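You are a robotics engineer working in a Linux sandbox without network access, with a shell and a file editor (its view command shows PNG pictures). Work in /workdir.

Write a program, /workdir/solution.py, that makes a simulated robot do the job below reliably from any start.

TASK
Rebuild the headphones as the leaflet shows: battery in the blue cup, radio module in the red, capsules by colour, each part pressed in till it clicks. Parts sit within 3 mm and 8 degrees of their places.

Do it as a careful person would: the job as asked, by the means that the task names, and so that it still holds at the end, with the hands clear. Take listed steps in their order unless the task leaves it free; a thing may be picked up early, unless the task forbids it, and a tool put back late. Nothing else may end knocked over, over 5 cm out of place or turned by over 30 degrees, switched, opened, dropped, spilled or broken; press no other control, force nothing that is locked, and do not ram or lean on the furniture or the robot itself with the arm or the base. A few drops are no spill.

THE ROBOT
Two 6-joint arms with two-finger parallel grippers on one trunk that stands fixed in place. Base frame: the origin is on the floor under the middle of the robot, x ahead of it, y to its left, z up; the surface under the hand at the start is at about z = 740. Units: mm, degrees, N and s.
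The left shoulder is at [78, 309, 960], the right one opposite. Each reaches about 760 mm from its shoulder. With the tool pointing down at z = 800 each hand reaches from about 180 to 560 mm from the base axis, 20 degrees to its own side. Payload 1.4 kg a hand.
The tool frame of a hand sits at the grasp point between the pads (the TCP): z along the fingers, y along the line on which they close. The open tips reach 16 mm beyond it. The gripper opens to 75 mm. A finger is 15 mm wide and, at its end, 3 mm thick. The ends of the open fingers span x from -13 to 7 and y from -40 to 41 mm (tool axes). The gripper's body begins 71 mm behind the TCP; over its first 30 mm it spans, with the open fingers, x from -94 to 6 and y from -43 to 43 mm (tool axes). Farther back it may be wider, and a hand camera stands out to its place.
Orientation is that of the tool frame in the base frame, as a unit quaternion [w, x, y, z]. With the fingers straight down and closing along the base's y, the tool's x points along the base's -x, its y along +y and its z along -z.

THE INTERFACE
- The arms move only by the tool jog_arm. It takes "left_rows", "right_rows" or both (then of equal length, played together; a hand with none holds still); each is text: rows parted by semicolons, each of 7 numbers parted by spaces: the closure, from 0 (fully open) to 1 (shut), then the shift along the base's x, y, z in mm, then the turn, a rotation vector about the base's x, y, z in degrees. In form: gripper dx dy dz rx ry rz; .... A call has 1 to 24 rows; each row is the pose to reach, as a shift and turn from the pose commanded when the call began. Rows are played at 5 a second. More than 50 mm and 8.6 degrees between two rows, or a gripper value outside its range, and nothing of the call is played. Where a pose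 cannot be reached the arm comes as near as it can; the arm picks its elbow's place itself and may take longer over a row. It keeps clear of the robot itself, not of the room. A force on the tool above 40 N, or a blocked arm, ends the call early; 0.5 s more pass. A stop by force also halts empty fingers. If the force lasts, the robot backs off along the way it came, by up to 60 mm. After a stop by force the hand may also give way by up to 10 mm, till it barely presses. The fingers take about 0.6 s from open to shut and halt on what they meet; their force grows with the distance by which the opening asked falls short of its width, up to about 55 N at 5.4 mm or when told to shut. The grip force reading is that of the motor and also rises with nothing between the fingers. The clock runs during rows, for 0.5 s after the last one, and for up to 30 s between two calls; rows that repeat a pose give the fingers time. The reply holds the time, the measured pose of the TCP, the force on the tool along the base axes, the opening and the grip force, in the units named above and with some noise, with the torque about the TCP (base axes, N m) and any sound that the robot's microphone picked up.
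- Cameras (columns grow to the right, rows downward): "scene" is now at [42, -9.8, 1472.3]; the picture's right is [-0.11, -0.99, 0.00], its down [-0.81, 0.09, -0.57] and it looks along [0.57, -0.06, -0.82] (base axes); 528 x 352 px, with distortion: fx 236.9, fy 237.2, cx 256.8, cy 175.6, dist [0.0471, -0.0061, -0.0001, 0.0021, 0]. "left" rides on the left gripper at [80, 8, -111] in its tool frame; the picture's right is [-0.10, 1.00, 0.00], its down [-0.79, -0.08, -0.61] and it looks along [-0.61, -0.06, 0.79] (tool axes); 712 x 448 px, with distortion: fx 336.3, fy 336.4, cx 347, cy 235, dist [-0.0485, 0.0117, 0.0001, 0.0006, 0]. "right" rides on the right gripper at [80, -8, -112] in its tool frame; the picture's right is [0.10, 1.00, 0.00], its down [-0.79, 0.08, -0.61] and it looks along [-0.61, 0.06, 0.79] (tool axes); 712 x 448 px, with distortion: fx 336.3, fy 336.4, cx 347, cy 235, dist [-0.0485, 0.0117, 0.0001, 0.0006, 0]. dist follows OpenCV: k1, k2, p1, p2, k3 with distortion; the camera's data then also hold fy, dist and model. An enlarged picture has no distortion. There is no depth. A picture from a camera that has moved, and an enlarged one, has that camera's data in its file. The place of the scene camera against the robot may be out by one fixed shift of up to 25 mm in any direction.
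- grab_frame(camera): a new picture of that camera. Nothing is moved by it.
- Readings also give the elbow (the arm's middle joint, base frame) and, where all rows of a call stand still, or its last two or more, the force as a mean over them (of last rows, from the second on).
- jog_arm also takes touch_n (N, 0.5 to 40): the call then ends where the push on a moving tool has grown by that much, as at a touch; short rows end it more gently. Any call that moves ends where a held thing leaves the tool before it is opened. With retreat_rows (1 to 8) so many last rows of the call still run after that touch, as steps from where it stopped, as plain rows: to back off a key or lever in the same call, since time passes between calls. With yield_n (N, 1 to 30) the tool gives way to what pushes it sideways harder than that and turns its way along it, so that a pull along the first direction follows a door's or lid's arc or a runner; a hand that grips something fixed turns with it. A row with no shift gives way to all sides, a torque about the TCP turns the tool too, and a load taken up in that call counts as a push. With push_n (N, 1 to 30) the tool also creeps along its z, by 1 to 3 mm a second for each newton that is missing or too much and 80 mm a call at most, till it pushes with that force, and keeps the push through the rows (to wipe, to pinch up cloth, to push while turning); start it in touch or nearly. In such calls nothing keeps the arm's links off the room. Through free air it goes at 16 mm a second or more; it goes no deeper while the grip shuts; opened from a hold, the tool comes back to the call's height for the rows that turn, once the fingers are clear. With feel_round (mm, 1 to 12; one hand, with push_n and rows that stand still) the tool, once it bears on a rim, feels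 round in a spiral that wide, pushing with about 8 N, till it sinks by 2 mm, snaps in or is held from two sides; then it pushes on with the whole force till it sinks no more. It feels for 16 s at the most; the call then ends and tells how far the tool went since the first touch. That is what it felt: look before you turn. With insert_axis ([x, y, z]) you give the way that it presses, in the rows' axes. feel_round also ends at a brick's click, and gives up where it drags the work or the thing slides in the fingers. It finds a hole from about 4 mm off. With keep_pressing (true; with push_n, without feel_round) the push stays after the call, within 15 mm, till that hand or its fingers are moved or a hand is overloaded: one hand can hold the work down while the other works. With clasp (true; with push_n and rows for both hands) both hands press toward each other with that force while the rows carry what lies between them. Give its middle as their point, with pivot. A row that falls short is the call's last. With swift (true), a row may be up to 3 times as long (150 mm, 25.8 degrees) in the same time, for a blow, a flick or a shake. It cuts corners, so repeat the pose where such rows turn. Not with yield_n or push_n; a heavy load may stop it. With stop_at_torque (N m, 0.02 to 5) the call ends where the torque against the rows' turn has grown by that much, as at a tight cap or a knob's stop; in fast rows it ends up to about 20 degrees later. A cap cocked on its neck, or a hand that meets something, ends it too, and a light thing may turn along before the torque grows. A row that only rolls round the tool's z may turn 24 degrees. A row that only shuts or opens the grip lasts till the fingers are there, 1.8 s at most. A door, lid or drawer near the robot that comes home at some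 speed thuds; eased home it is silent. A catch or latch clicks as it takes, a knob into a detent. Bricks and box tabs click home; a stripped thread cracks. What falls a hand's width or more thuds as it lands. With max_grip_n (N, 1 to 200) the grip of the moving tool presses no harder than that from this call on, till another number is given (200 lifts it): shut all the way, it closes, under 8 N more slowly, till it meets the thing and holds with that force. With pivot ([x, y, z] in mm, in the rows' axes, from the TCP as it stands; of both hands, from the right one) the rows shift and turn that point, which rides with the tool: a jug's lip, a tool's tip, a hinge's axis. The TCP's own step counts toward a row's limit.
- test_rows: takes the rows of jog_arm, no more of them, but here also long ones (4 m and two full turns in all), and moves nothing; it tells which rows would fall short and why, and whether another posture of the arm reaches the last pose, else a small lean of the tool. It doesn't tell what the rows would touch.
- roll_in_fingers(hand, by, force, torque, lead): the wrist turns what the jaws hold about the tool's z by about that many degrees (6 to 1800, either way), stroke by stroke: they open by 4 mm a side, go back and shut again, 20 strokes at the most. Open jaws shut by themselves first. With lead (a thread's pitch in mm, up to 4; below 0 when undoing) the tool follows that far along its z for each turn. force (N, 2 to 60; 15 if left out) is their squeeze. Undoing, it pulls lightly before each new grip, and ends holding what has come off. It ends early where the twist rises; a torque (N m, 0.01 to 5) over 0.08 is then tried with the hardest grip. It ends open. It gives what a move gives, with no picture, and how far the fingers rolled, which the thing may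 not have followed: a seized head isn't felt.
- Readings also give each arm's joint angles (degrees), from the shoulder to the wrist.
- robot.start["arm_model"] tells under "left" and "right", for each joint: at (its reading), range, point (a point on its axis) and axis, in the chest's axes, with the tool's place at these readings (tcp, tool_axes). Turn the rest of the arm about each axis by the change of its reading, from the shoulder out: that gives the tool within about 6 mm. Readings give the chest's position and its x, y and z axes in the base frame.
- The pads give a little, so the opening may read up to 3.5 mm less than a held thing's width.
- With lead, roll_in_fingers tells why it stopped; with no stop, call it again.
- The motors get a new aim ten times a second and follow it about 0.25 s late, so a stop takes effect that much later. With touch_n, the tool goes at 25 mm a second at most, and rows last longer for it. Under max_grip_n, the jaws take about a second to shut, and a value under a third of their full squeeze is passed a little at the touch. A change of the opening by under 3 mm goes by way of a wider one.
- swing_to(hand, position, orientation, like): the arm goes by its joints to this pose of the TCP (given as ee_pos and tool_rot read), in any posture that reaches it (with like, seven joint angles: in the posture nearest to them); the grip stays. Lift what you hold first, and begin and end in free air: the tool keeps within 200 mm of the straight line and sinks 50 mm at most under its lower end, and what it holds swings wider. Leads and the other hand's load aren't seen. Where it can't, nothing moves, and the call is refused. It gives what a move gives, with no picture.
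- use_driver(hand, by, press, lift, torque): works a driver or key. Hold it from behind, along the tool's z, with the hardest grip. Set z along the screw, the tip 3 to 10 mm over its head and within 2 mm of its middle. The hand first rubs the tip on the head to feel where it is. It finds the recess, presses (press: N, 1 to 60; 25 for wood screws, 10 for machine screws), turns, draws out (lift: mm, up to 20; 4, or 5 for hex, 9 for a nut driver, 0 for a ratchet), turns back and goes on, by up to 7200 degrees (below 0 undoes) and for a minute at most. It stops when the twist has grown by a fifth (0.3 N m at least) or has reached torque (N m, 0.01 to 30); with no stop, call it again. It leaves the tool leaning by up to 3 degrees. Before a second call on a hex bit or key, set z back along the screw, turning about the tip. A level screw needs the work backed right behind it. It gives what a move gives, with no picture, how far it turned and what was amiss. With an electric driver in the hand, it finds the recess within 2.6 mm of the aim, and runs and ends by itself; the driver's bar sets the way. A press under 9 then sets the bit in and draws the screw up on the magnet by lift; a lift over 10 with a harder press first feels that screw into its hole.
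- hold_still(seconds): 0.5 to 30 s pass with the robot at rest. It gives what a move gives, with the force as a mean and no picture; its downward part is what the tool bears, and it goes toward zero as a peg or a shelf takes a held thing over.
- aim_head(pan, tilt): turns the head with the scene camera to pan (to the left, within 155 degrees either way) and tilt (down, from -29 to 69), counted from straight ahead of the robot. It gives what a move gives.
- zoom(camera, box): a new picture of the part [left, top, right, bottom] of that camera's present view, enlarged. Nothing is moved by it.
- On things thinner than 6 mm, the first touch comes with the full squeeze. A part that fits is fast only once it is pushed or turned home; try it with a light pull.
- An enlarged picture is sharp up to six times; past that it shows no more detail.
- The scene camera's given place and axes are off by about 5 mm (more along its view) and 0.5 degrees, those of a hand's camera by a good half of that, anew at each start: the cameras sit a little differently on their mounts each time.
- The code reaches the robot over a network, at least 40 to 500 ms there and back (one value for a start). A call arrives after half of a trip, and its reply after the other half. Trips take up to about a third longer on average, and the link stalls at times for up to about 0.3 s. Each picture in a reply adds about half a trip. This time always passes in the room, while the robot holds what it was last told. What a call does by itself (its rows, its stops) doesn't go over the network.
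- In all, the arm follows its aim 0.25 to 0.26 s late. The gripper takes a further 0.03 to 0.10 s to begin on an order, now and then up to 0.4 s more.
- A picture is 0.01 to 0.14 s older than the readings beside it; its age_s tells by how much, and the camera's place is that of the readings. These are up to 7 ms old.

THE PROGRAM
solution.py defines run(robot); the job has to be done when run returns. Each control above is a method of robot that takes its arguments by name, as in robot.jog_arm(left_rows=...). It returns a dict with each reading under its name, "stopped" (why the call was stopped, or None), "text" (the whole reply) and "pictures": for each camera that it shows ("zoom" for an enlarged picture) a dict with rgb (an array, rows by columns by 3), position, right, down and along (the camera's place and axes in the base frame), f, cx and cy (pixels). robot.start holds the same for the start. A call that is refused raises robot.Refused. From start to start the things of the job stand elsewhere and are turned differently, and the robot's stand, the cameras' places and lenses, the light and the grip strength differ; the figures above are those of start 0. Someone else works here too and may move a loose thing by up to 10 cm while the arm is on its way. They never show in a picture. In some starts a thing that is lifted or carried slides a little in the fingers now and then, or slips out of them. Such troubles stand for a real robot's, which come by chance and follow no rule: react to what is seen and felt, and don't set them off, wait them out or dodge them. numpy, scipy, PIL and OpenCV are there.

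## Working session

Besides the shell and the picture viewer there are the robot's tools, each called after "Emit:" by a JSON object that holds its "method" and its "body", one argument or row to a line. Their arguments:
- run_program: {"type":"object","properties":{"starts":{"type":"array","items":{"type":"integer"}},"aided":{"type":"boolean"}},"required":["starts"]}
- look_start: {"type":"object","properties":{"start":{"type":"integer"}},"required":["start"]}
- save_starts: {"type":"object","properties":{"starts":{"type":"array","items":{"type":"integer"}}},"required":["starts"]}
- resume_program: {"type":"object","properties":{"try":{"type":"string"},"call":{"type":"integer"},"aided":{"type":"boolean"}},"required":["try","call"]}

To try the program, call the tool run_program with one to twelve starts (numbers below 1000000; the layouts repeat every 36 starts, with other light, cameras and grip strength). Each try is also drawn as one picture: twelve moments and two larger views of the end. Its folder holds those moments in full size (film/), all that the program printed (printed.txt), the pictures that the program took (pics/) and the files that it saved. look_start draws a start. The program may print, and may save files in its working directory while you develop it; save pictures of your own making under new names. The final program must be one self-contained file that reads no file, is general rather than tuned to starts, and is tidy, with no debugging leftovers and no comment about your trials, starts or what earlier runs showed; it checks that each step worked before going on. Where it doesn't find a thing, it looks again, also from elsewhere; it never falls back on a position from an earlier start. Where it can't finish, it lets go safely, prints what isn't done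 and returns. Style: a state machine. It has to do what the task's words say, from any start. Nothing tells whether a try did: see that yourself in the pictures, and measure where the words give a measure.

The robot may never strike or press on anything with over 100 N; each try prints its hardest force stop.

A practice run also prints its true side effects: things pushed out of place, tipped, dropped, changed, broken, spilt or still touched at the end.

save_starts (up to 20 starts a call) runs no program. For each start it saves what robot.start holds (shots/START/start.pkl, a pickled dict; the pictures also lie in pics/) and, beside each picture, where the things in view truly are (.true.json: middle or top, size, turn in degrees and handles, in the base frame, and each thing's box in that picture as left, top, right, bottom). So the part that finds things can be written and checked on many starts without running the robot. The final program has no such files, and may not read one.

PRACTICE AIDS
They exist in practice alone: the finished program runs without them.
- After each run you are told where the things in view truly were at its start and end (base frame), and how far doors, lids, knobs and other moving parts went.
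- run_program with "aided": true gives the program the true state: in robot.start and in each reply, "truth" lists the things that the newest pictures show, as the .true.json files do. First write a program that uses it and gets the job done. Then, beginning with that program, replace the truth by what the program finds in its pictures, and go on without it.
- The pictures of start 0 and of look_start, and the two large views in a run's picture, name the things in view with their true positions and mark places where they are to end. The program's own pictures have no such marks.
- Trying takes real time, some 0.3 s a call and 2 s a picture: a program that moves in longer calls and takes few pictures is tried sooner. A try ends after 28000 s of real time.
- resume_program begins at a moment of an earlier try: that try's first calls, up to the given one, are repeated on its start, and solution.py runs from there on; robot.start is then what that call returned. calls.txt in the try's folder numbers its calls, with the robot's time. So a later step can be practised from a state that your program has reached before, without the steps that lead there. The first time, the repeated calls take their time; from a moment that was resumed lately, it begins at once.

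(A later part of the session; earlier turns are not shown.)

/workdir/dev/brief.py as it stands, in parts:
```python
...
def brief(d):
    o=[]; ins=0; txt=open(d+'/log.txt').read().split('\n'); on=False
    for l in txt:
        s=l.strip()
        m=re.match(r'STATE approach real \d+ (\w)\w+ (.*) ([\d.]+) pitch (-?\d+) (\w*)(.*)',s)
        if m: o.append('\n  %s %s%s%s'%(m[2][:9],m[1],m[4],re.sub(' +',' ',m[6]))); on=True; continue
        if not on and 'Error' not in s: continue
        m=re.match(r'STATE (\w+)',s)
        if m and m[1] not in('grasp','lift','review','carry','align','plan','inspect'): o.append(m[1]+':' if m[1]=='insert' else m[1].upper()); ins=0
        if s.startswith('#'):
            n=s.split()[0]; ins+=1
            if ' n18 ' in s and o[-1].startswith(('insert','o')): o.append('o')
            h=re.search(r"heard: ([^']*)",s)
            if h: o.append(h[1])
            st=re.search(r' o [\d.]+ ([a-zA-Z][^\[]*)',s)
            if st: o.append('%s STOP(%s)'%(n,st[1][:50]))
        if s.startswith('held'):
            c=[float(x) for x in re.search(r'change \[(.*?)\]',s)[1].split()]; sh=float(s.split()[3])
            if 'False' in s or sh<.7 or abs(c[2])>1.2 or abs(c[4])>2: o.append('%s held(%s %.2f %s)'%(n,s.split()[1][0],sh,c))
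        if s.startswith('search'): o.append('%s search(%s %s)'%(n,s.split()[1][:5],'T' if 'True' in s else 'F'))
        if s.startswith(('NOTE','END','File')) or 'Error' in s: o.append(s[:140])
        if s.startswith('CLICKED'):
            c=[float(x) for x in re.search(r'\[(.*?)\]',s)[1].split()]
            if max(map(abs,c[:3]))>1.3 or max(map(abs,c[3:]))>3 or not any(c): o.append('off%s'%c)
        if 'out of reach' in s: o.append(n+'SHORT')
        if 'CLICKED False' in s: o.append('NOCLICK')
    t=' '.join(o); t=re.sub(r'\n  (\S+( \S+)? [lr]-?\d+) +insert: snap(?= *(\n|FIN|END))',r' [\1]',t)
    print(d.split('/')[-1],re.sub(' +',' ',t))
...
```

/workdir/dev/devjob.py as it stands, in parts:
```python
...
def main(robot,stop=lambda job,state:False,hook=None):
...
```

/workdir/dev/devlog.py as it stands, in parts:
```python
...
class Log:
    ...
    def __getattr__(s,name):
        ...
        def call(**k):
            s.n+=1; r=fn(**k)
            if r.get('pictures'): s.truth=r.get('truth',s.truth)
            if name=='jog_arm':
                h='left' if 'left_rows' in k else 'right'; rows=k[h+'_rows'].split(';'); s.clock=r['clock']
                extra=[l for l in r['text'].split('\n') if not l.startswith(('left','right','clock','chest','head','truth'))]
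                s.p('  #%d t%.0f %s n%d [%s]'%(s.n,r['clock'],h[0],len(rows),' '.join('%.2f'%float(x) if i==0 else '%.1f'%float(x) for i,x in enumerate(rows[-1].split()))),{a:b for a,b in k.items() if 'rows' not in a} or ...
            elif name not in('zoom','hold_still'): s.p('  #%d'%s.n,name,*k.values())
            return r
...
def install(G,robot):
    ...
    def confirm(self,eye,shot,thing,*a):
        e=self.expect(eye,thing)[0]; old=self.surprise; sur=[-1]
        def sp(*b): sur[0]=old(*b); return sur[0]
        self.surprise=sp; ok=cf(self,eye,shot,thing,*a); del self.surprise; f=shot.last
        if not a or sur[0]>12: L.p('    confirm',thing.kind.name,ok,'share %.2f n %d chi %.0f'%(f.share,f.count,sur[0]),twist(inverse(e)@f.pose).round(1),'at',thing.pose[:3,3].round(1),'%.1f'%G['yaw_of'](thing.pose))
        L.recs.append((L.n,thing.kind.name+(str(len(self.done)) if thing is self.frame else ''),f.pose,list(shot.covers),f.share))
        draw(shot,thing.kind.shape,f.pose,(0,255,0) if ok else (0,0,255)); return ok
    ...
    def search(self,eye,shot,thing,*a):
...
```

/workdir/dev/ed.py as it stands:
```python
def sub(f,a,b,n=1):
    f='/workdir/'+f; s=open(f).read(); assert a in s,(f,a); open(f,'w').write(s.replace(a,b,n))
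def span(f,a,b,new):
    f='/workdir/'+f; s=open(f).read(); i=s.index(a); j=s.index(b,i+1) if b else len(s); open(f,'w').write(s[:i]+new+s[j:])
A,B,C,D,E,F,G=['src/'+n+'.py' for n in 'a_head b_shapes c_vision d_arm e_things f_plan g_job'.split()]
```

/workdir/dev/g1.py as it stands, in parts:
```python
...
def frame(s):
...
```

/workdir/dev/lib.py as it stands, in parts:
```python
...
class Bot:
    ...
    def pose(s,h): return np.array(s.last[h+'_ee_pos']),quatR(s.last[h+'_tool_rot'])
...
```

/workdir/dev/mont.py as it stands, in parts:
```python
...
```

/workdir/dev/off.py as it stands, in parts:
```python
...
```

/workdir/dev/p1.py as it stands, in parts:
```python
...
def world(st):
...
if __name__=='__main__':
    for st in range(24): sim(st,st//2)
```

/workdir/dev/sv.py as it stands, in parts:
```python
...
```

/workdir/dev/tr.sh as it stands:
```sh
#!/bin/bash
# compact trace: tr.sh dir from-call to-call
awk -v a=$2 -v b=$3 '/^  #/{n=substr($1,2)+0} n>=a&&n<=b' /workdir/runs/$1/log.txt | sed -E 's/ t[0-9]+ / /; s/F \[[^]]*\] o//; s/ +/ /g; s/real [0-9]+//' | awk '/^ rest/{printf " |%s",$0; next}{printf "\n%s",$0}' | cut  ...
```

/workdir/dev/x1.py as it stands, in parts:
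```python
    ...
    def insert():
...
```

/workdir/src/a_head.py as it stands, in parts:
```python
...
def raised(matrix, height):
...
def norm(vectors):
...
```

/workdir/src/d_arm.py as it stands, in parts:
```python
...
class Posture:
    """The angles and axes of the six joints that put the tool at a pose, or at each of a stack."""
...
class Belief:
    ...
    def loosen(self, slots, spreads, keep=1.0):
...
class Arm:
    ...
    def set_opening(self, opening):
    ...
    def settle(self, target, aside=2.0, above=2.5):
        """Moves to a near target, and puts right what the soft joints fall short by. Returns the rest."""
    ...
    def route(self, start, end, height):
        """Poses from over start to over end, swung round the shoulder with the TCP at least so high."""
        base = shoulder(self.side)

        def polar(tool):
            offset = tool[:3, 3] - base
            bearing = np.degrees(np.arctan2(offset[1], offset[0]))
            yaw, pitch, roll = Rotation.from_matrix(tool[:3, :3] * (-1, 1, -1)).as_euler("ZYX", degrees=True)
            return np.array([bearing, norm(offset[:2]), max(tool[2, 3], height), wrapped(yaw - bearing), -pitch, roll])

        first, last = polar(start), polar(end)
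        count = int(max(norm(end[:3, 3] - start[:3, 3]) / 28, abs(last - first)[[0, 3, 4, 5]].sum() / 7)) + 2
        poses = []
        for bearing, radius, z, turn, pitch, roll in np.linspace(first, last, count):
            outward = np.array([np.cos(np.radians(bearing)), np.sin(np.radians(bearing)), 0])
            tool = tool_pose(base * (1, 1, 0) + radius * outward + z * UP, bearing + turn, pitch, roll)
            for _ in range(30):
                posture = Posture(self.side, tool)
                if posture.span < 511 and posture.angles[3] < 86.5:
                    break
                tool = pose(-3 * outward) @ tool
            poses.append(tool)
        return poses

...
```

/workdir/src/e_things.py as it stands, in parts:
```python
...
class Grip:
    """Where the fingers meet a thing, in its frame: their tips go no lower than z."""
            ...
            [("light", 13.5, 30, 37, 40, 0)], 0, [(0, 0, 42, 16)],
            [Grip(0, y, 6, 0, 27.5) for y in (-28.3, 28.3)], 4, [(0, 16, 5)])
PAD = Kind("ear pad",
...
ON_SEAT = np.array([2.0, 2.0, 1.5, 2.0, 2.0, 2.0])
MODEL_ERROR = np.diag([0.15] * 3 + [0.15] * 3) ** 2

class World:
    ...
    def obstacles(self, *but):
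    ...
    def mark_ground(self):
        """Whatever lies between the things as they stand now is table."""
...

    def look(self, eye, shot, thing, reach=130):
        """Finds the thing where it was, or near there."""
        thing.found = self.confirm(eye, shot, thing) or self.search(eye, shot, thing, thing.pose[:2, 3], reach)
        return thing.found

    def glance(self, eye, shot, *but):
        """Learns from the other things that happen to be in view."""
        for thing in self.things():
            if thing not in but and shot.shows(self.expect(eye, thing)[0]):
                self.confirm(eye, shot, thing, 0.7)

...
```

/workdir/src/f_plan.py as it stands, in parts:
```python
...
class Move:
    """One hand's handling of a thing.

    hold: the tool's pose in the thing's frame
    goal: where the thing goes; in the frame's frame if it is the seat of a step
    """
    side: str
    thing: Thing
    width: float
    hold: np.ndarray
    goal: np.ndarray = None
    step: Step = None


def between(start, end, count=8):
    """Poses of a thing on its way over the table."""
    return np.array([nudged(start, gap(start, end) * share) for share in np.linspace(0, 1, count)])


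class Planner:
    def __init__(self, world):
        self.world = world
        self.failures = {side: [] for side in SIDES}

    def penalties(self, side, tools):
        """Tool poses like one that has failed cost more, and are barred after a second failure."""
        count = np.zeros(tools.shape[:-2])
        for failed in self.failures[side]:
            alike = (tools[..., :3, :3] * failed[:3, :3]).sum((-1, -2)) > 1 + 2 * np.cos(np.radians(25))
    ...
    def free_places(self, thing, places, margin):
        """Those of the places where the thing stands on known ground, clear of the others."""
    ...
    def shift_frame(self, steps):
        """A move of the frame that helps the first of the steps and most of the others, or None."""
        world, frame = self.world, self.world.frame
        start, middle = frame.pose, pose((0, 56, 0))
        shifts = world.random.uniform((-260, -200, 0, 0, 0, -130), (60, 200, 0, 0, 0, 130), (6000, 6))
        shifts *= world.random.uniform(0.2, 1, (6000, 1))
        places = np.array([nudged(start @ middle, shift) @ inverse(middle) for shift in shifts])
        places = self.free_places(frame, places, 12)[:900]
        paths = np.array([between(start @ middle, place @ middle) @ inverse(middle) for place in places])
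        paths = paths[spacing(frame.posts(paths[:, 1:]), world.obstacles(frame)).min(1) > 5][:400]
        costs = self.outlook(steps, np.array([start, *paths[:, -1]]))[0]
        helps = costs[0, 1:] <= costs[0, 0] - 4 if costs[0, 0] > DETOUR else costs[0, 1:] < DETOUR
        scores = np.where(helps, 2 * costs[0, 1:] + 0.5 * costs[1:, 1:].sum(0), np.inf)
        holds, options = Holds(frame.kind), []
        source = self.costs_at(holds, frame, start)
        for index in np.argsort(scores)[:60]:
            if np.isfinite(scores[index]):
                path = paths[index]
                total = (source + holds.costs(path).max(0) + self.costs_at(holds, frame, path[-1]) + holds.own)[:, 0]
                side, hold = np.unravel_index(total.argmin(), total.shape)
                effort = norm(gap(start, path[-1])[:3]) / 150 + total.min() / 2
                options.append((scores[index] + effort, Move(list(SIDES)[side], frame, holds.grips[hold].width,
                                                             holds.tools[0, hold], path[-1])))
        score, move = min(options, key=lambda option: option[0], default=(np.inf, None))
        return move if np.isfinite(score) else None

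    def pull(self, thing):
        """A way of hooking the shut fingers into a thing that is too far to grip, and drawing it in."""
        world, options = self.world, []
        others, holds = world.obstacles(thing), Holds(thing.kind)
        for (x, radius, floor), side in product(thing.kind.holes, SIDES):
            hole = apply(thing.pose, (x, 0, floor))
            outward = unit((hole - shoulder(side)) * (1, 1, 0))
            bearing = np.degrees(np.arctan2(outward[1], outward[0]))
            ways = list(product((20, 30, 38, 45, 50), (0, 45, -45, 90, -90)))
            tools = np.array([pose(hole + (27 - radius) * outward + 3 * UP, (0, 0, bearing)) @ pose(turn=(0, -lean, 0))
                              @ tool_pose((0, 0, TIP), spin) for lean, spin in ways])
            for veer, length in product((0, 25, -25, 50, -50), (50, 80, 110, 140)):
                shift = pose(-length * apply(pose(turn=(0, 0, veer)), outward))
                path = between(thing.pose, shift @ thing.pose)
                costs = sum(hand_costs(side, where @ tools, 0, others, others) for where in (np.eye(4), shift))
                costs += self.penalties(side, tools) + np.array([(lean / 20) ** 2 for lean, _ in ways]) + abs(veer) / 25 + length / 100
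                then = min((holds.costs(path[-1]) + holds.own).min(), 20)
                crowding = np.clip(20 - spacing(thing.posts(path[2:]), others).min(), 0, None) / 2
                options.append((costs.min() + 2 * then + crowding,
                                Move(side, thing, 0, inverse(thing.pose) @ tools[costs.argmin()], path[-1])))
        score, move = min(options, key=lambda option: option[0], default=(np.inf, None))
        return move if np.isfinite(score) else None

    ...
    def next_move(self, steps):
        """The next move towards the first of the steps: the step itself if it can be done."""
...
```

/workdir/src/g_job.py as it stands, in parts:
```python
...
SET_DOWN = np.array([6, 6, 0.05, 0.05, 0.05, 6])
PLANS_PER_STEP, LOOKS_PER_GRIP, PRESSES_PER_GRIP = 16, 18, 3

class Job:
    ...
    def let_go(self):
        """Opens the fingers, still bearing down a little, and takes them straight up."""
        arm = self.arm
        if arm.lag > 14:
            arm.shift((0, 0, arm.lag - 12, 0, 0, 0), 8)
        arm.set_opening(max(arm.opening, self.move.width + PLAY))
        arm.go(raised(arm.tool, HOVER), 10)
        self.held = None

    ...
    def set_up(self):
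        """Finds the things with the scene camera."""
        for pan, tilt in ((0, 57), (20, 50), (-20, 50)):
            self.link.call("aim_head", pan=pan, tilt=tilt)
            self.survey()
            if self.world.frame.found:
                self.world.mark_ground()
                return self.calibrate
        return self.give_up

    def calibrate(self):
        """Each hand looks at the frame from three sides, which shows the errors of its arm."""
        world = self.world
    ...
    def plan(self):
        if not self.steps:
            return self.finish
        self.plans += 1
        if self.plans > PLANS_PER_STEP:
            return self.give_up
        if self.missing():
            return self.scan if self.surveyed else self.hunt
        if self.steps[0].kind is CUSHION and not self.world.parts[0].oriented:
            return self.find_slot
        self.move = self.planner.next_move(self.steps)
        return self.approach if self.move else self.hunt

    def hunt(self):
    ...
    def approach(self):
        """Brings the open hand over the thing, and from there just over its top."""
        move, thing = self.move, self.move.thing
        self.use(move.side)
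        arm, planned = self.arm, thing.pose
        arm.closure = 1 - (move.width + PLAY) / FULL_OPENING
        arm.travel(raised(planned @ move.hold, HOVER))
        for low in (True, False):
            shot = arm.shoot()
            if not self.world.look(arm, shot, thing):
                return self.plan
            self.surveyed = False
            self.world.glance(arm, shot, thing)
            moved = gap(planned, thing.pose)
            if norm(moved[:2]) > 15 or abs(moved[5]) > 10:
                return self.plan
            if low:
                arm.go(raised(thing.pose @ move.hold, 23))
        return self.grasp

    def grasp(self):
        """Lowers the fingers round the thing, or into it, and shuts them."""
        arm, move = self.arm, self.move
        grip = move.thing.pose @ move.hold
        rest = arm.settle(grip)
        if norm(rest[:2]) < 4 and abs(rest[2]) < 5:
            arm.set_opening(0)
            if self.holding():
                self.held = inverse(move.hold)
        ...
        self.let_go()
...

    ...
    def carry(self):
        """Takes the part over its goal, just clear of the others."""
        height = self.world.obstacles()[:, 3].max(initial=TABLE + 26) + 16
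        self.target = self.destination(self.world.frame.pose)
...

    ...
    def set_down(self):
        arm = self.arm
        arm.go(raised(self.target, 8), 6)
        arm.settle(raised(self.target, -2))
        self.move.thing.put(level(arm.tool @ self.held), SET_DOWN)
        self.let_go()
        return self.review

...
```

Emit:
{"method": "run_program", "body": {
  "starts": [2],
  "aided": true
}}

```text
start 2: the program ran to its end; ended at 14 s after 7 calls; force stops 0; side effects: none; picture: runs/026_start2/film.png
truly, at the start (base frame, mm): bare headphone frame middle [468.0, -113.0, 753.0], turned -90.0 degrees; headphone battery middle [304.0, -56.0, 746.0], turned 81.0 degrees; radio module middle [237.0, -102.0, 746.0], turned -166.0 degrees; baffle ring middle [395.0, 145.0, 748.0], turned 65.0 degrees; blue speaker capsule middle [261.0, 124.0, 748.0], turned -25.0 degrees; ear pad middle [535.0, 82.0, 753.0], turned -70.0 degrees; baffle ring middle [359.0, -312.0, 748.0], turned 50.0 degrees; red speaker capsule middle [250.0, -242.0, 748.0], turned 75.0 degrees; ear pad middle [490.0, -298.0, 753.0], turned 168.0 degrees; headband cushion middle [299.0, 32.0, 753.0], turned -104.0 degrees; wheelhouse roof middle [395.0, -472.0, 751.0], turned -70.0 degrees; wheelhouse middle [380.0, -545.0, 755.0], turned -105.0 degrees; deckhouse middle [525.0, -515.0, 755.0], turned -28.0 degrees; blue tape gun middle [414.0, 349.0, 769.0], turned 10.0 degrees
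truly, at the end (base frame, mm): bare headphone frame middle [468.0, -113.0, 753.0], turned -90.0 degrees; headphone battery middle [304.0, -56.0, 746.0], turned 81.0 degrees; radio module middle [237.0, -102.0, 746.0], turned -166.0 degrees; baffle ring middle [395.0, 145.0, 748.0], turned 65.0 degrees; blue speaker capsule middle [261.0, 124.0, 748.0], turned -25.0 degrees; ear pad middle [535.0, 82.0, 753.0], turned -70.0 degrees; baffle ring middle [359.0, -312.0, 748.0], turned 50.0 degrees; red speaker capsule middle [250.0, -242.0, 748.0], turned 75.0 degrees; ear pad middle [490.0, -298.0, 753.0], turned 168.0 degrees; headband cushion middle [299.0, 32.0, 753.0], turned -104.0 degrees; wheelhouse roof middle [395.0, -472.0, 751.0], turned -70.0 degrees; deckhouse middle [525.0, -515.0, 755.0], turned -28.0 degrees; headphone leaflet middle [749.0, -110.0, 873.0], turned -87.0 degrees; wheelhouse middle [380.0, -545.0, 755.0], turned -105.0 degrees; model buoy middle [600.0, -590.0, 759.0], turned -90.0 degrees; blue tape gun middle [414.0, 349.0, 769.0], turned 10.0 degrees
None | clock: 4.8 // right_ee_pos: [451.8, -264.7, 878.5] // right_tool_rot: [0.001, 0.001, 1.0, 0.002] // right_joint angles: [4.5, 39.6, 0.0, 74.2, 66.0, 89.8, 4.6] // right joints allow a turn about the tool's z of: [110.0, -120.0]
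None | clock: 6.1 // right_ee_pos: [451.8, -264.4, 878.6] // right_tool_rot: [0.001, 0.001, 1.0, 0.002] // right_mean force: [-2.59, -0.02, -0.62] // right_joint angles: [4.6, 39.6, 0.0, 74.2, 66.0, 89.8, 4.6] // right joints allow a turn about the tool's z of: [110.0, -120.0]
None | clock: 7.5 // right_ee_pos: [451.8, -264.4, 878.6] // right_tool_rot: [0.001, 0.001, 1.0, 0.002] // right_mean force: [-2.4, 0.16, -0.18] // right_joint angles: [4.6, 39.6, 0.0, 74.2, 66.0, 89.8, 4.6] // right joints allow a turn about the tool's z of: [110.0, -120.0]
None | clock: 10.0 // right_ee_pos: [520.9, -264.3, 875.1] // right_tool_rot: [-0.009, 0.001, 1.0, 0.001] // right_joint angles: [3.9, 67.2, 0.0, 24.6, 89.2, 89.8, 4.1] // right hand out of reach, approached as far as the arm can: row 7 (row 7: joint 4 at its end (1 is at the shoulder); short by 13.0 mm and 0.0 degrees) // right joints allow a turn about the tool's z of: [110.0, -120.0]
None | clock: 11.4 // right_ee_pos: [520.2, -264.4, 873.6] // right_tool_rot: [-0.01, 0.001, 1.0, 0.001] // right_mean force: [7.5, 0.98, 0.71] // right_joint angles: [4.0, 67.2, 0.0, 25.0, 89.0, 89.8, 4.1] // right joints allow a turn about the tool's z of: [110.0, -120.0]
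None | clock: 12.7 // right_ee_pos: [485.7, -265.0, 877.5] // right_tool_rot: [0.008, -0.001, 1.0, 0.003] // right_joint angles: [4.2, 47.8, 0.0, 60.1, 71.1, 89.8, 4.2] // right joints allow a turn about the tool's z of: [110.0, -120.0]
None | clock: 14.1 // right_ee_pos: [482.1, -265.2, 880.1] // right_tool_rot: [0.004, -0.001, 1.0, 0.003] // right_mean force: [-9.86, -0.66, -1.98] // right_joint angles: [4.2, 47.2, 0.0, 60.9, 71.4, 89.8, 4.1] // right joints allow a turn about the tool's z of: [110.0, -120.0]
```

```bash
cd /workdir; dev/tr.sh 020_start18 86 118 330 | sed 's/ 0\.0 0\.0 0\.0\]/]/' | head -60; grep -h "held" runs/020_start*/log.txt | wc -l
```

```text
 #86 l n4 [0.39 0.3 -0.4 -27.9 0.4 0.1 -0.4] [488.1, 247.6, 788.3] 46.0 
 #87 grab_frame left
 confirm baffle ring True share 1.00 n 106 chi 4 [-0.2 -1.8 -0.3 -0.1 -0.1 0. ] at [497.9 230.8 740. ] -0.2
STATE grasp 
 #88 l n6 [0.39 0.2 0.3 -23.8 0.1 0.3 -0.5] [486.7, 248.4, 762.9] 46.0 
 #89 l n1 [0.39 1.5 -0.1 0.0 -0.2 -0.5 -0.1] [489.8, 248.7, 761.5] 46.0 
 #90 l n1 [0.39 -0.6 -0.1 2.2 -0.2 -0.1 0.0] [488.2, 248.5, 760.7] 46.0 
 #91 l n1 [0.39 0.5 -0.0 2.8 -0.1 -0.3 0.1] [487.2, 247.8, 762.7] 46.0 
 #92 l n3 [1.00 0.0 0.0 0.0] [488.4, 248.4, 764.9] 26.0 
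STATE lift 
 #93 l n3 [1.00 -2.3 -1.2 15.8 -0.0 0.4 0.2] [483.9, 248.4, 776.2] 26.0 
 #94 grab_frame left
 held True share 1.00 n 98 change [-2.3 1. -1.9 0.6 -0.6 -1. ] vs nominal [-3.4 1. -1.5 0.6 -0.6 -1. ]
STATE carry 
 #95 l n18 [1.00 -31.4 -200.2 23.5 1.4 2.8 22.3] [455.1, 47.8, 805.2] 25.8 
STATE align 
 #96 grab_frame left
 held True share 0.97 n 95 change [-0.1 -0.1 -0.1 0. 0.2 -0. ] vs nominal [-3.4 0.9 -1.6 0.6 -0.5 -1. ]
 confirm frame True share 0.84 n 224 chi 4 [ 2.7 -1.8 0.2 -0.5 -0.1 -0.3] at [529.9 -2.8 740. ] -37.9
 #97 l n3 [1.00 2.2 -3.4 -9.1 -0.4 0.2 -0.6] [457.3, 45.3, 797.0] 25.8 
STATE align 
 #98 grab_frame left
 held True share 1.00 n 98 change [ 0.1 -0.1 -0.1 0.1 0.2 0. ] vs nominal [-3.3 0.8 -1.7 0.7 -0.3 -0.9]
 confirm frame True share 0.77 n 197 chi 2 [ 0.2 -0.5 -0.1 -0.2 -0. -0.1] at [529.9 -2.8 740. ] -37.9
STATE insert 
 #99 l n1 [1.00 -0.0 -0.7 -2.0] [457.2, 44.8, 795.2] 25.8  | rest [ 0.4 -0.2 -8. -0.4 -0.1 -0.1] lag [-0.1 1. 1.1]
 #100 l n1 [1.00 0.2 -0.1 -2.0] [457.6, 43.8, 793.3] 25.8  | rest [-0. 0.8 -6.1 -0.4 0. -0.1] lag [0. 0.2 1.2]
 #101 l n1 [1.00 -0.0 0.5 -2.0] [458.8, 44.2, 792.7] 25.8  | rest [-0.8 1. -5.5 -0.3 0.1 -0.2] lag [1.3 0.1 2.6]
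 #102 l n1 [1.00 -0.5 0.6 -2.0] [457.9, 44.3, 789.8] 25.8  | rest [-0. 0.7 -2.6 -0.2 0.1 -0.2] lag [ 0.9 -0.4 1.7]
 #103 l n1 [1.00 -0.0 0.4 -2.0] [457.6, 44.8, 788.1] 25.8  | rest [ 0.4 0.4 -0.9 -0.2 0.1 -0.2] lag [ 0.6 -0.3 2. ]
 #104 l n1 [1.00 0.2 0.2 -2.0] [457.6, 44.4, 787.8] 25.8  | rest [ 0.3 0.6 -0.6 -0.2 0.1 -0.2] lag [ 0.4 -1. 3.7]
 #105 l n1 [1.00 0.2 0.4 -2.0] [458.0, 45.1, 786.9] 25.8  | rest [ 0.1 0.3 0.3 -0.3 0.1 -0.1] lag [ 0.6 -0.6 4.8]
 #106 l n1 [1.00 0.1 0.2 -2.0] [458.4, 45.6, 786.4] 25.8  | rest [-0.1 0.1 0.8 -0.3 0.1 -0.1] lag [ 0.9 -0.3 6.3]
 #107 l n1 [1.00 0.0 0.0 -2.1] [458.9, 45.1, 786.6] 25.8  | rest [-0.7 0.4 0.6 -0.2 0.2 -0. ] lag [ 1.4 -0.8 8.6]
 #108 l n2 [1.00 0.0 0.0 -2.9] [459.3, 45.5, 786.5] 25.8  | rest [-1. 0.1 0.7 -0.2 0.3 -0.1] lag [ 1.8 -0.4 11.4]
 #109 l n2 [1.00 0.0 0.0 -3.8] [458.7, 44.9, 786.1] 25.8  | rest [-0.7 0.3 1.1 -0.2 0.3 -0. ] lag [ 1.2 -1. 14.8]
 #110 l n2 [1.00 0.0 0.0 -4.9] [458.8, 44.9, 785.9] 25.8  | rest [-0.8 0.4 1.3 -0.2 0.3 -0. ] lag [ 1.3 -1. 19.6]
 #111 l n3 [1.00 0.0 0.0 -6.5] [458.8, 44.8, 785.7] 25.8  | rest [-0.8 0.4 1.5 -0.2 0.3 -0. ] lag [ 1.3 -1.1 25.9]
 #112 l n4 [1.00 0.0 0.0 -8.6] [458.8, 44.8, 785.0] 25.7  | rest [-0.8 0.4 2.2 -0.2 0.3 0.1] lag [ 1.3 -1.1 33.8]
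 #113 l n5 [1.00 0.0 0.0 -11.3] [458.5, 44.9, 784.4] 25.7  | rest [-0.5 0.3 2.8 -0.2 0.3 0.1] lag [ 1. -1. 44.5]
 #114 l n6 [1.00 1.0 -1.0 44.5 0.1 -0.2 -0.1] [458.4, 44.8, 788.8] 25.8 
 #115 l n4 [1.00 -0.4 0.5 14.9 -0.2 0.3 0.1] [458.0, 45.1, 795.7] 25.8 
STATE align 
 #116 grab_frame left
 held True share 1.00 n 99 change [ 0.1 -0. -0.1 0.1 0.1 0. ] vs nominal [-3.2 0.8 -1.7 0.7 -0.2 -0.9]
 confirm frame True share 0.84 n 197 chi 1 [ 0.6 0. 0.2 -0.1 -0.1 0.1] at [530.3 -3. 740. ] -37.8
STATE insert 
 #117 l n1 [1.00 0.2 -0.0 -2.0] [457.9, 45.2, 795.6] 25.8  | rest [ 0.6 0.2 -8.3 -0.2 -0.6 0.1] lag [-0.4 -0.1 -1.7]
 #118 l n1 [1.00 0.3 0.1 -2.0] [458.2, 45.1, 795.3] 25.8  | rest [ 0.3 0.4 -8. -0.1 -0.6 0.1] lag [-0.4 -0.3 0. ]

228
```

```bash
cd /workdir; python3 dev/mont.py 2 1.0 runs/020_start18/ov/{0090,0094,0097,0101}.jpg 2>&1 | tail -1; ls runs/020_start18/ov | sed -n 18,34p | tr '\n' ' '
```

```text
FileNotFoundError: [Errno 2] No such file or directory: 'runs/020_start18/ov/0090.jpg'
0069.jpg 0081.jpg 0085.jpg 0087.jpg 0094.jpg 0096.jpg 0098.jpg 0116.jpg 0136.jpg 0138.jpg 0164.jpg 0166.jpg 0168.jpg 0172.jpg 0174.jpg 0176.jpg 0181.jpg 
```

```bash
cd /workdir; python3 dev/mont.py 2 1.0 runs/020_start18/ov/{0087,0094,0098,0176}.jpg
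```

```text
(no output)
```

View /workdir/a.png

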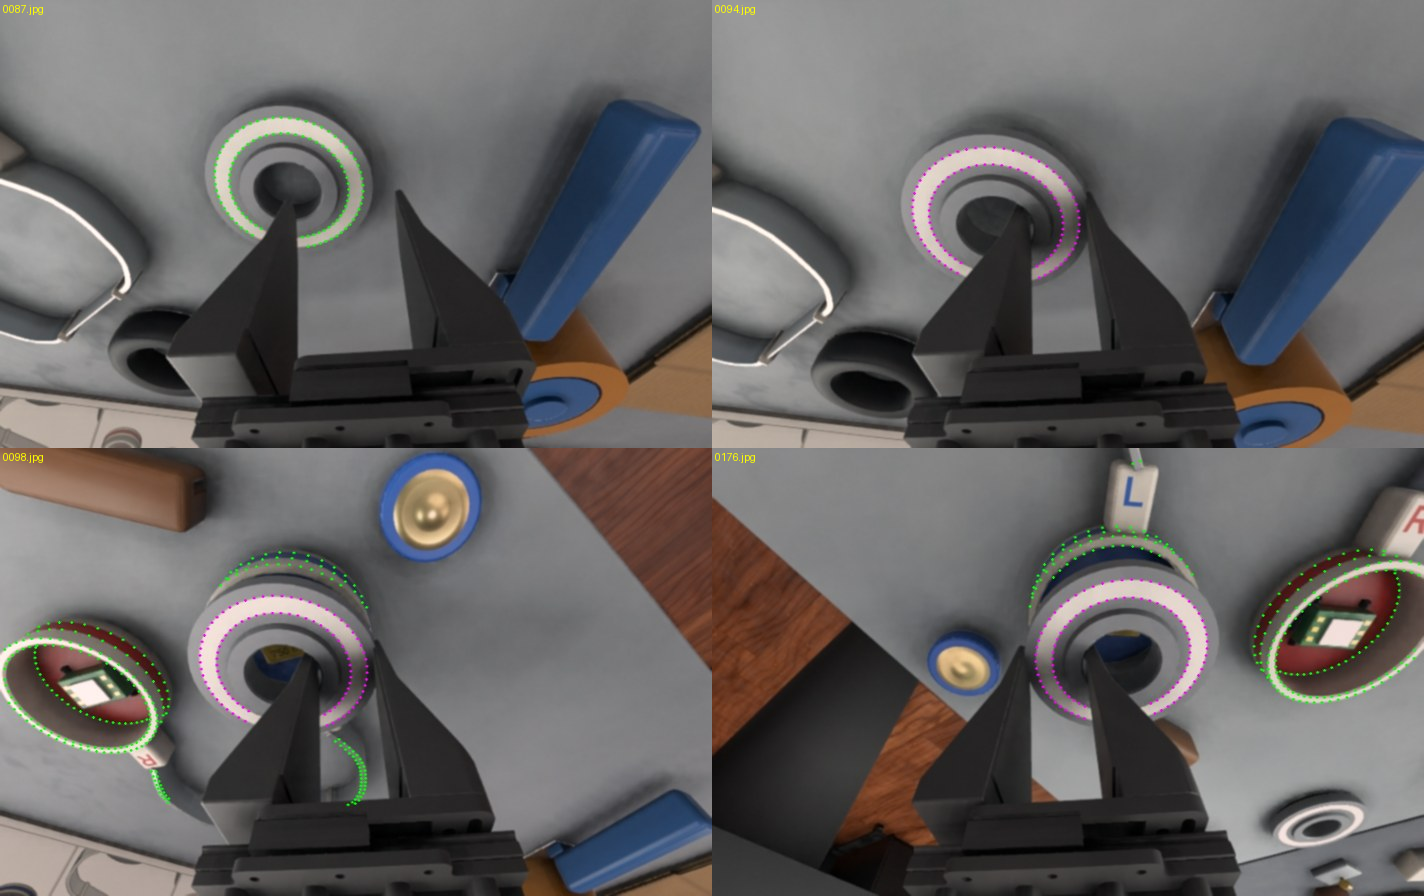

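```bash
cd /workdir; cp -r src src_bak2; cd dev; python3 - <<'E'
from ed import *
sub(E,'[Grip(0, y, 6, 0, 27.5) for y','[Grip(0, y, 7.5, 0, 27.5) for y')
sub(E,'''MODEL_ERROR =''','''BUMPED = np.array([8.0, 8.0, 0, 0, 0, 4.0])
ASTRAY = np.array([4.0, 4.0, 4.0, 1.5, 1.5, 1.5])
MODEL_ERROR =''')
span(E,'    def look(self','    def glance','''    def look(self, eye, shot, thing):
        """Finds the thing where it was, a little off there, or anywhere near."""
        thing.found = self.confirm(eye, shot, thing)
        if not thing.found:
            covariance = self.belief.covariance.copy()
            self.belief.loosen(eye.slots[-6:], ASTRAY)
            self.belief.loosen(thing.slots, BUMPED)
            thing.found = self.confirm(eye, shot, thing, 0.65)
            if not thing.found:
                self.belief.covariance = covariance
                thing.found = self.search(eye, shot, thing, thing.pose[:2, 3], 130)
        return thing.found

''')
sub(F,'''    step: Step = None

''','''    step: Step = None

    @property
    def opening(self):
        """How wide the fingers go round the thing. They stay shut where they only hook into it."""
        return self.width + PLAY if self.width else 0.0

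''')
sub(F,'''        places = self.free_places(frame, places, 12)[:900]
''','''        places = np.array([start, *self.free_places(frame, places, 12)[:900]])
''')
sub(F,"product((20, 30, 38, 45, 50), (0, 45, -45, 90, -90))","product((20, 30, 38, 45, 50, 55), (0, 30, -30))")
sub(F,"np.array([(lean / 20) ** 2 for lean, _ in ways]) + abs(veer) / 25 + length / 100","[(lean / 20) ** 2 + abs(spin) / 15 for lean, spin in ways]\n                costs += abs(veer) / 25 + length / 100")
sub(F,"np.array([start, *paths[:, -1]]))[0]","np.array([start, *paths[:, -1]]))[0]")
sub(D,"posture.span < 511 and posture.angles[3] < 86.5","posture.span < farthest and posture.angles[3] < 85")
sub(D,"        poses = []\n        for bearing","        poses, farthest = [], max(502, Posture(self.side, end).span)\n        for bearing")
sub(G,"arm.set_opening(max(arm.opening, self.move.width + PLAY))","arm.set_opening(max(arm.opening, self.move.opening))")
sub(G,"arm.closure = 1 - (move.width + PLAY) / FULL_OPENING","arm.closure = 1 - move.opening / FULL_OPENING")
sub(G,'''        self.move = self.planner.next_move(self.steps)
        return self.approach if self.move else self.hunt
''','''        self.world.mark_ground()
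        self.move = self.planner.next_move(self.steps)
        if not self.move:
            self.planner.forget_failures()
        return self.approach if self.move else self.hunt
''')
sub(F,'''        self.failures = {side: [] for side in SIDES}
''','''        self.failures = {side: [] for side in SIDES}

    def forget_failures(self):
        for failures in self.failures.values():
            failures.clear()
''')
sub(G,"height = self.world.obstacles()[:, 3].max(initial=TABLE + 26) + 16","height = self.world.obstacles()[:, 3].max(initial=TABLE + self.world.frame.kind.height) + 16")
sub(G,"if norm(rest[:2]) < 4 and abs(rest[2]) < 5:","if norm(rest[:2]) < 4 and abs(rest[2]) < 5 or not move.width and norm(rest[:3]) < 10:")
sub(G,"PLANS_PER_STEP, LOOKS_PER_GRIP, PRESSES_PER_GRIP = 16, 18, 3","PLANS_PER_STEP, LOOKS_PER_GRIP, PRESSES_PER_GRIP = 20, 18, 2")
sub(G,'''        arm.go(raised(self.target, 8), 6)
        arm.settle(raised(self.target, -2))
''','''        arm.go(raised(self.target, 8), 6)
        if arm.lag < 12:
            arm.settle(raised(self.target, -2))
''')
E
sed -i 's/if not a or sur\[0\]>12/if not a or sur[0]>12 or a[0]==0.65/' devlog.py
sed -i "s/if 'out of reach' in s: o.append(n+'SHORT')/if 'SHORT' in s: o.append(n+'SHORT')/" brief.py
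python3 - <<'E'
s=open('/workdir/dev/devlog.py').read()
s=s.replace("""if not l.startswith(('left','right','clock','chest','head','truth'))]""","""if not l.startswith(('left','right','clock','chest','head','truth','stops so','stopped in'))]+['SHORT '+l[l.index('('):] for l in r['text'].split('\\n') if 'out of reach' in l]""")
open('/workdir/dev/devlog.py','w').write(s)
E
time python3 p1.py 2>&1 | cut -c1-200
cat > ../solution.py <<'E'
import sys; sys.path.insert(0,'/workdir/dev')
import devjob
def run(robot): devjob.main(robot)
E
```

```text
0 l0 r0 l0 r0 l0 r0 l0 r0 [move frame r19 -76,-114,61] r0 3s
1 r0 r0 l0 r0 l0 r0 l32 r0 [move frame r19 -42,-15,-60] r0 3s
2 r0 r0 l0 r0 r10 r0 l10 r0 r0 0s
3 r19 [move frame r10 -107,18,-57] r19x l0 r0 l0 r0 l32 [pull ear p r45 -137,-26,0] r10 [move cushi r0 5,-64,58] l32 4s
4 l0 r0 l0 r0 l0 r0 l0 r0 [move cushi r0 57,-68,-60] l32 0s
5 l0 r0 l0 r0 l0 r0 l0 r0 [move cushi r0 5,-213,86] l32 0s
6 r10 [move frame r0 -79,-33,-17] r19 l0 r0 l26 r19 l26 r26 r32 4s
7 r10 r0 l0 r0 l0 r0 l0 r26 [move frame r10 10,33,71] l10 3s
8 l19 r19 l0 r0 l19 r19 [pull ear p l38 -136,29,0] l10 [pull ear p r45 -138,-19,0] r0 [move frame l19 -6,63,90] l10 3s
9 r19 [move frame r10 -154,27,-55] r0 l0 r0 l0 r0 l26 r26 l19 4s
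10 r10 r0 l0 r0 r19 r0 l32 r0 [move frame r0 6,-73,123] r0 3s
11 r19 r0 l26 r0 r26 r0 l26 r26 [move frame r26 -59,-49,-65] r0 3s
12 r0 l32 r0 l26 r19 r32 r0 l26 [move cushi r0 -30,-107,-154] r0 0s
13 l26x r26x l26 r0 l26 r26 [pull ear p l38 -138,20,0] l26 r32 [move frame l26 6,46,56] [move cushi r10 -51,-60,-97] l32 3s
14 r0 r0 l0 r0 l0 r0 l0 r0 [move frame r19 33,-126,83] r0 3s
15 r10 r0 l0 r0 l0 r0 l0 r0 [move frame r19 -37,-28,-59] r0 3s
16 l32 l10 l32 l0 l32 l0 [move ear p r26 -270,60,-47] l32 l0 l26 0s
17 l10 r26 l0 r26 l0 r26 l0 r26 l0 0s
18 [move frame r26 -75,33,45] r0 r26x l0 r26 l0 r26 [pull ear p l38 -109,87,0] l0 [pull ear p r38 -139,-7,0] r26 l26 4s
19 r0 r0 l26 r0 r26 r19 l32 FAILear pad 0s
20 l10 r10 l0 r0 l0 r0 l32 r19 [move frame l0 -36,101,80] l10 3s
21 l32 r10 l0 r0 r19 r0 l26 r0 [move frame r10 -27,6,-105] r0 3s
22 l10 r0 l0 r0 l0 r0 l10 r0 [move frame r26 -1,-158,107] r10 3s
23 l0 r10 l0 r0 l0 r0 l0 r0 [move cushi r0 -12,111,58] r32 0s
real	0m55.771s
user	0m49.508s
sys	0m6.036s
```

```bash
cd /workdir/dev; python3 - <<'E'
from ed import *
sub(F,"product((20, 30, 38, 45, 50, 55), (0, 30, -30))","product((20, 30, 38, 45, 50, 55), (0, 45, -45, 90, -90))")
sub(F,"[(lean / 20) ** 2 + abs(spin) / 15 for lean, spin in ways]","[(lean / 20) ** 2 for lean, _ in ways]")
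sub(D,"for _ in range(30):\n                posture","for _ in range(70):\n                posture")
E
sed -i 's/for st in range(24): sim/for st in map(int,sys.argv[1:] or range(24)): sim/' p1.py; python3 p1.py 3 8 19 | cut -c1-200
```

```text
3 r19 [move frame r10 -107,18,-57] r19x l0 r0 l0 r0 l32 [pull ear p r38 -137,-26,0] r10 [move cushi r0 5,-64,58] l32 5s
8 l19 r19 l0 r0 l19 r19 [pull ear p l30 -136,29,0] l10 [pull ear p r38 -138,-19,0] r0 [move frame l19 -6,63,90] l10 3s
19 r0 r0 l26 r0 r26 r19 l32 [pull ear p r50 -139,-8,0] r26 [move frame r10 -47,24,-105] r0 3s
```

Emit:
{"method": "run_program", "body": {
  "starts": [36,37,38,40,42,43,44,45,46,48,49,55],
  "aided": true
}}

```text
start 36: the program ran to its end; ended at 547 s after 355 calls; force stops 0; side effects: none; picture: runs/027_start36/film.png
truly, at the start (base frame, mm): bare headphone frame middle [492.0, -20.0, 753.0], turned -84.0 degrees; headphone battery middle [446.0, 140.0, 746.0], turned 76.0 degrees; radio module middle [340.0, -41.0, 746.0], turned 5.0 degrees; baffle ring middle [427.0, 242.0, 748.0], turned 85.0 degrees; blue speaker capsule middle [324.0, 166.0, 748.0], turned 100.0 degrees; ear pad middle [588.0, 228.0, 753.0], turned -101.0 degrees; baffle ring middle [302.0, -152.0, 748.0], turned 174.0 degrees; red speaker capsule middle [304.0, -260.0, 748.0], turned -129.0 degrees; ear pad middle [564.0, -249.0, 753.0], turned -158.0 degrees; headband cushion middle [289.0, 63.0, 753.0], turned 115.0 degrees; wheelhouse roof middle [445.0, -422.0, 751.0], turned -70.0 degrees; wheelhouse middle [430.0, -495.0, 755.0], turned -105.0 degrees; blue tape gun middle [464.0, 399.0, 769.0], turned 10.0 degrees; deckhouse middle [575.0, -465.0, 755.0], turned -28.0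 degrees
truly, at the end (base frame, mm): bare headphone frame middle [384.0, -70.0, 753.0], turned -2.0 degrees; baffle ring middle [320.0, -124.0, 769.0], turned 78.0 degrees; blue speaker capsule middle [320.0, -124.0, 778.0], turned 79.0 degrees; ear pad middle [320.0, -124.0, 788.0], turned -80.0 degrees; baffle ring middle [446.0, -128.0, 769.0], turned -131.0 degrees; red speaker capsule middle [446.0, -128.0, 778.0], turned -75.0 degrees; ear pad middle [446.0, -128.0, 788.0], turned -92.0 degrees; headband cushion middle [388.0, 18.0, 756.0], turned -2.0 degrees; brown carton back bottom flap middle [356.0, 640.0, 751.0], turned to 0.0 degrees (shut 90.0, open 0.0); wheelhouse middle [430.0, -495.0, 755.0], turned -105.0 degrees; wheelhouse roof middle [445.0, -422.0, 751.0], turned -70.0 degrees; brown carton back wall middle [440.0, 640.0, 751.0], turned to 178.0 degrees (shut 90.0, open 0.0); blue tape gun middle [464.0, 399.0, 769.0], turned 10.0 degrees; brown carton front bottom flap middle [356.0, 780.0, 742.0], turned to 0.0 degrees (shut 90.0, open 0.0); brown carton back top flap middle [524.0, 640.0, 751.0], turned to 0.0 degrees (shut 90.0, open 0.0); model sea base middle [472.0, -720.0, 756.0], turned -90.0 degrees
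truly, parts that move: brown carton back bottom flap turns from 90 (shut) to 0 (open) degrees: 0 at the start, 0 to 0 on the way, 0 at the end; brown carton right wall turns from 90 (shut) to 0 (open) degrees: 2 at the start, 2 to 2 on the way, 2 at the end; brown carton back wall turns from 90 (shut) to 0 (open) degrees: 178 at the start, 178 to 178 on the way, 178 at the end; brown carton right top flap turns from 90 (shut) to 0 (open) degrees: -0 at the start, -0 to -0 on the way, -0 at the end; brown carton back top flap turns from 90 (shut) to 0 (open) degrees: 0 at the start, 0 to 0 on the way, 0 at the end; brown carton front bottom flap turns from 90 (shut) to 0 (open) degrees: 0 at the start, 0 to 0 on the way, 0 at the end; brown carton right bottom flap turns from 90 (shut) to 0 (open) degrees: -0 at the start, -0 to -0 on the way, -0 at the end; brown carton left bottom flap turns from 90 (shut) to 0 (open) degrees: 0 at the start, 0 to 0 on the way, 0 at the end
The headphones are rebuilt.

start 37: the program ran to its end; ended at 550 s after 348 calls; force stops 0; side effects: none; picture: runs/027_start37/film.png
truly, at the start (base frame, mm): bare headphone frame middle [486.0, -57.0, 753.0], turned -83.0 degrees; headphone battery middle [324.0, 61.0, 746.0], turned -165.0 degrees; radio module middle [466.0, -252.0, 746.0], turned 176.0 degrees; baffle ring middle [457.0, 151.0, 748.0], turned -94.0 degrees; blue speaker capsule middle [357.0, 126.0, 748.0], turned -155.0 degrees; ear pad middle [655.0, 166.0, 753.0], turned -130.0 degrees; baffle ring middle [291.0, -74.0, 748.0], turned 158.0 degrees; red speaker capsule middle [329.0, -337.0, 748.0], turned 60.0 degrees; ear pad middle [589.0, -258.0, 753.0], turned 15.0 degrees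; headband cushion middle [466.0, -328.0, 753.0], turned -167.0 degrees; wheelhouse middle [430.0, -545.0, 755.0], turned -105.0 degrees; wheelhouse roof middle [445.0, -472.0, 751.0], turned -70.0 degrees; blue tape gun middle [464.0, 349.0, 769.0], turned 10.0 degrees; deckhouse middle [575.0, -515.0, 755.0], turned -28.0 degrees; model sea base middle [472.0, -770.0, 756.0], turned -90.0 degrees
truly, at the end (base frame, mm): bare headphone frame middle [457.0, -131.0, 753.0], turned -150.0 degrees; blue speaker capsule middle [484.0, -51.0, 778.0], turned 173.0 degrees; ear pad middle [375.0, -114.0, 788.0], turned 117.0 degrees; baffle ring middle [375.0, -114.0, 769.0], turned 66.0 degrees; red speaker capsule middle [375.0, -114.0, 778.0], turned -35.0 degrees; ear pad middle [484.0, -51.0, 788.0], turned 0.0 degrees; headband cushion middle [502.0, -208.0, 756.0], turned -150.0 degrees; brown carton back bottom flap middle [356.0, 590.0, 751.0], turned to 0.0 degrees (shut 90.0, open 0.0); wheelhouse middle [430.0, -545.0, 755.0], turned -105.0 degrees; wheelhouse roof middle [445.0, -472.0, 751.0], turned -70.0 degrees; brown carton back wall middle [440.0, 590.0, 751.0], turned to 178.0 degrees (shut 90.0, open 0.0); brown carton front bottom flap middle [356.0, 730.0, 742.0], turned to 0.0 degrees (shut 90.0, open 0.0); blue tape gun middle [464.0, 349.0, 769.0], turned 10.0 degrees; brown carton left bottom flap middle [360.0, 760.0, 748.0], turned to 0.0 degrees (shut 90.0, open 0.0); brown carton back top flap middle [524.0, 590.0, 751.0], turned to 0.0 degrees (shut 90.0, open 0.0); brown carton left wall middle [440.0, 760.0, 748.0], turned to 2.0 degrees (shut 90.0, open 0.0)
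truly, parts that move: brown carton right bottom flap turns from 90 (shut) to 0 (open) degrees: -0 at the start, -0 to -0 on the way, -0 at the end; brown carton back bottom flap turns from 90 (shut) to 0 (open) degrees: 0 at the start, 0 to 0 on the way, 0 at the end; brown carton right wall turns from 90 (shut) to 0 (open) degrees: 2 at the start, 2 to 2 on the way, 2 at the end; brown carton back wall turns from 90 (shut) to 0 (open) degrees: 178 at the start, 178 to 178 on the way, 178 at the end; brown carton back top flap turns from 90 (shut) to 0 (open) degrees: 0 at the start, 0 to 0 on the way, 0 at the end; brown carton front bottom flap turns from 90 (shut) to 0 (open) degrees: 0 at the start, 0 to 0 on the way, 0 at the end; brown carton left bottom flap turns from 90 (shut) to 0 (open) degrees: 0 at the start, 0 to 0 on the way, 0 at the end; brown carton left wall turns from 90 (shut) to 0 (open) degrees: 2 at the start, 2 to 2 on the way, 2 at the end
The headphones are rebuilt.

start 38: the program ran to its end; ended at 587 s after 423 calls; force stops 0; side effects: none; picture: runs/027_start38/film.png
truly, at the start (base frame, mm): bare headphone frame middle [468.0, -113.0, 753.0], turned -90.0 degrees; headphone battery middle [304.0, -56.0, 746.0], turned 81.0 degrees; radio module middle [237.0, -102.0, 746.0], turned -166.0 degrees; baffle ring middle [395.0, 145.0, 748.0], turned 65.0 degrees; blue speaker capsule middle [261.0, 124.0, 748.0], turned -25.0 degrees; ear pad middle [535.0, 82.0, 753.0], turned -70.0 degrees; baffle ring middle [359.0, -312.0, 748.0], turned 50.0 degrees; red speaker capsule middle [250.0, -242.0, 748.0], turned 75.0 degrees; ear pad middle [490.0, -298.0, 753.0], turned 168.0 degrees; headband cushion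 middle [299.0, 32.0, 753.0], turned -104.0 degrees; wheelhouse roof middle [395.0, -472.0, 751.0], turned -70.0 degrees; wheelhouse middle [380.0, -545.0, 755.0], turned -105.0 degrees; deckhouse middle [525.0, -515.0, 755.0], turned -28.0 degrees; blue tape gun middle [414.0, 349.0, 769.0], turned 10.0 degrees
truly, at the end (base frame, mm): bare headphone frame middle [467.0, -115.0, 753.0], turned -91.0 degrees; baffle ring middle [412.0, -52.0, 769.0], turned 97.0 degrees; blue speaker capsule middle [412.0, -52.0, 778.0], turned -88.0 degrees; ear pad middle [412.0, -52.0, 788.0], turned -78.0 degrees; baffle ring middle [410.0, -178.0, 769.0], turned 15.0 degrees; red speaker capsule middle [410.0, -178.0, 778.0], turned 35.0 degrees; ear pad middle [410.0, -178.0, 788.0], turned -159.0 degrees; headband cushion middle [556.0, -116.0, 756.0], turned -91.0 degrees; brown carton right bottom flap middle [310.0, 560.0, 744.0], turned to -0.0 degrees (shut 90.0, open 0.0); brown carton back bottom flap middle [306.0, 590.0, 751.0], turned to 0.0 degrees (shut 90.0, open 0.0); wheelhouse middle [380.0, -545.0, 755.0], turned -105.0 degrees; brown carton right wall middle [390.0, 560.0, 744.0], turned to 2.0 degrees (shut 90.0, open 0.0); brown carton back wall middle [390.0, 590.0, 751.0], turned to 178.0 degrees (shut 90.0, open 0.0); wheelhouse roof middle [395.0, -472.0, 751.0], turned -70.0 degrees; brown carton front bottom flap middle [306.0, 730.0, 742.0], turned to 0.0 degrees (shut 90.0, open 0.0); blue tape gun middle [414.0, 349.0, 769.0], turned 10.0 degrees
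truly, parts that move: brown carton back wall turns from 90 (shut) to 0 (open) degrees: 178 at the start, 178 to 178 on the way, 178 at the end; brown carton back bottom flap turns from 90 (shut) to 0 (open) degrees: 0 at the start, 0 to 0 on the way, 0 at the end; brown carton right bottom flap turns from 90 (shut) to 0 (open) degrees: -0 at the start, -0 to -0 on the way, -0 at the end; brown carton right wall turns from 90 (shut) to 0 (open) degrees: 2 at the start, 2 to 2 on the way, 2 at the end; brown carton front bottom flap turns from 90 (shut) to 0 (open) degrees: 0 at the start, 0 to 0 on the way, 0 at the end; brown carton right top flap turns from 90 (shut) to 0 (open) degrees: -0 at the start, -0 to -0 on the way, -0 at the end
The headphones are rebuilt.

start 40: the program ran to its end; ended at 1888 s after 933 calls; force stops 0; side effects: none; picture: runs/027_start40/film.png
truly, at the start (base frame, mm): bare headphone frame middle [469.0, 25.0, 753.0], turned -83.0 degrees; headphone battery middle [269.0, -15.0, 746.0], turned -148.0 degrees; radio module middle [388.0, -141.0, 746.0], turned -146.0 degrees; baffle ring middle [356.0, 214.0, 748.0], turned -146.0 degrees; blue speaker capsule middle [228.0, 81.0, 748.0], turned -163.0 degrees; ear pad middle [524.0, 221.0, 753.0], turned 67.0 degrees; baffle ring middle [399.0, -237.0, 748.0], turned 11.0 degrees; red speaker capsule middle [271.0, -200.0, 748.0], turned -12.0 degrees; ear pad middle [525.0, -186.0, 753.0], turned -16.0 degrees; headband cushion middle [279.0, -117.0, 753.0], turned 22.0 degrees; wheelhouse roof middle [395.0, -372.0, 751.0], turned -70.0 degrees; wheelhouse middle [380.0, -445.0, 755.0], turned -105.0 degrees; deckhouse middle [525.0, -415.0,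 755.0], turned -28.0 degrees
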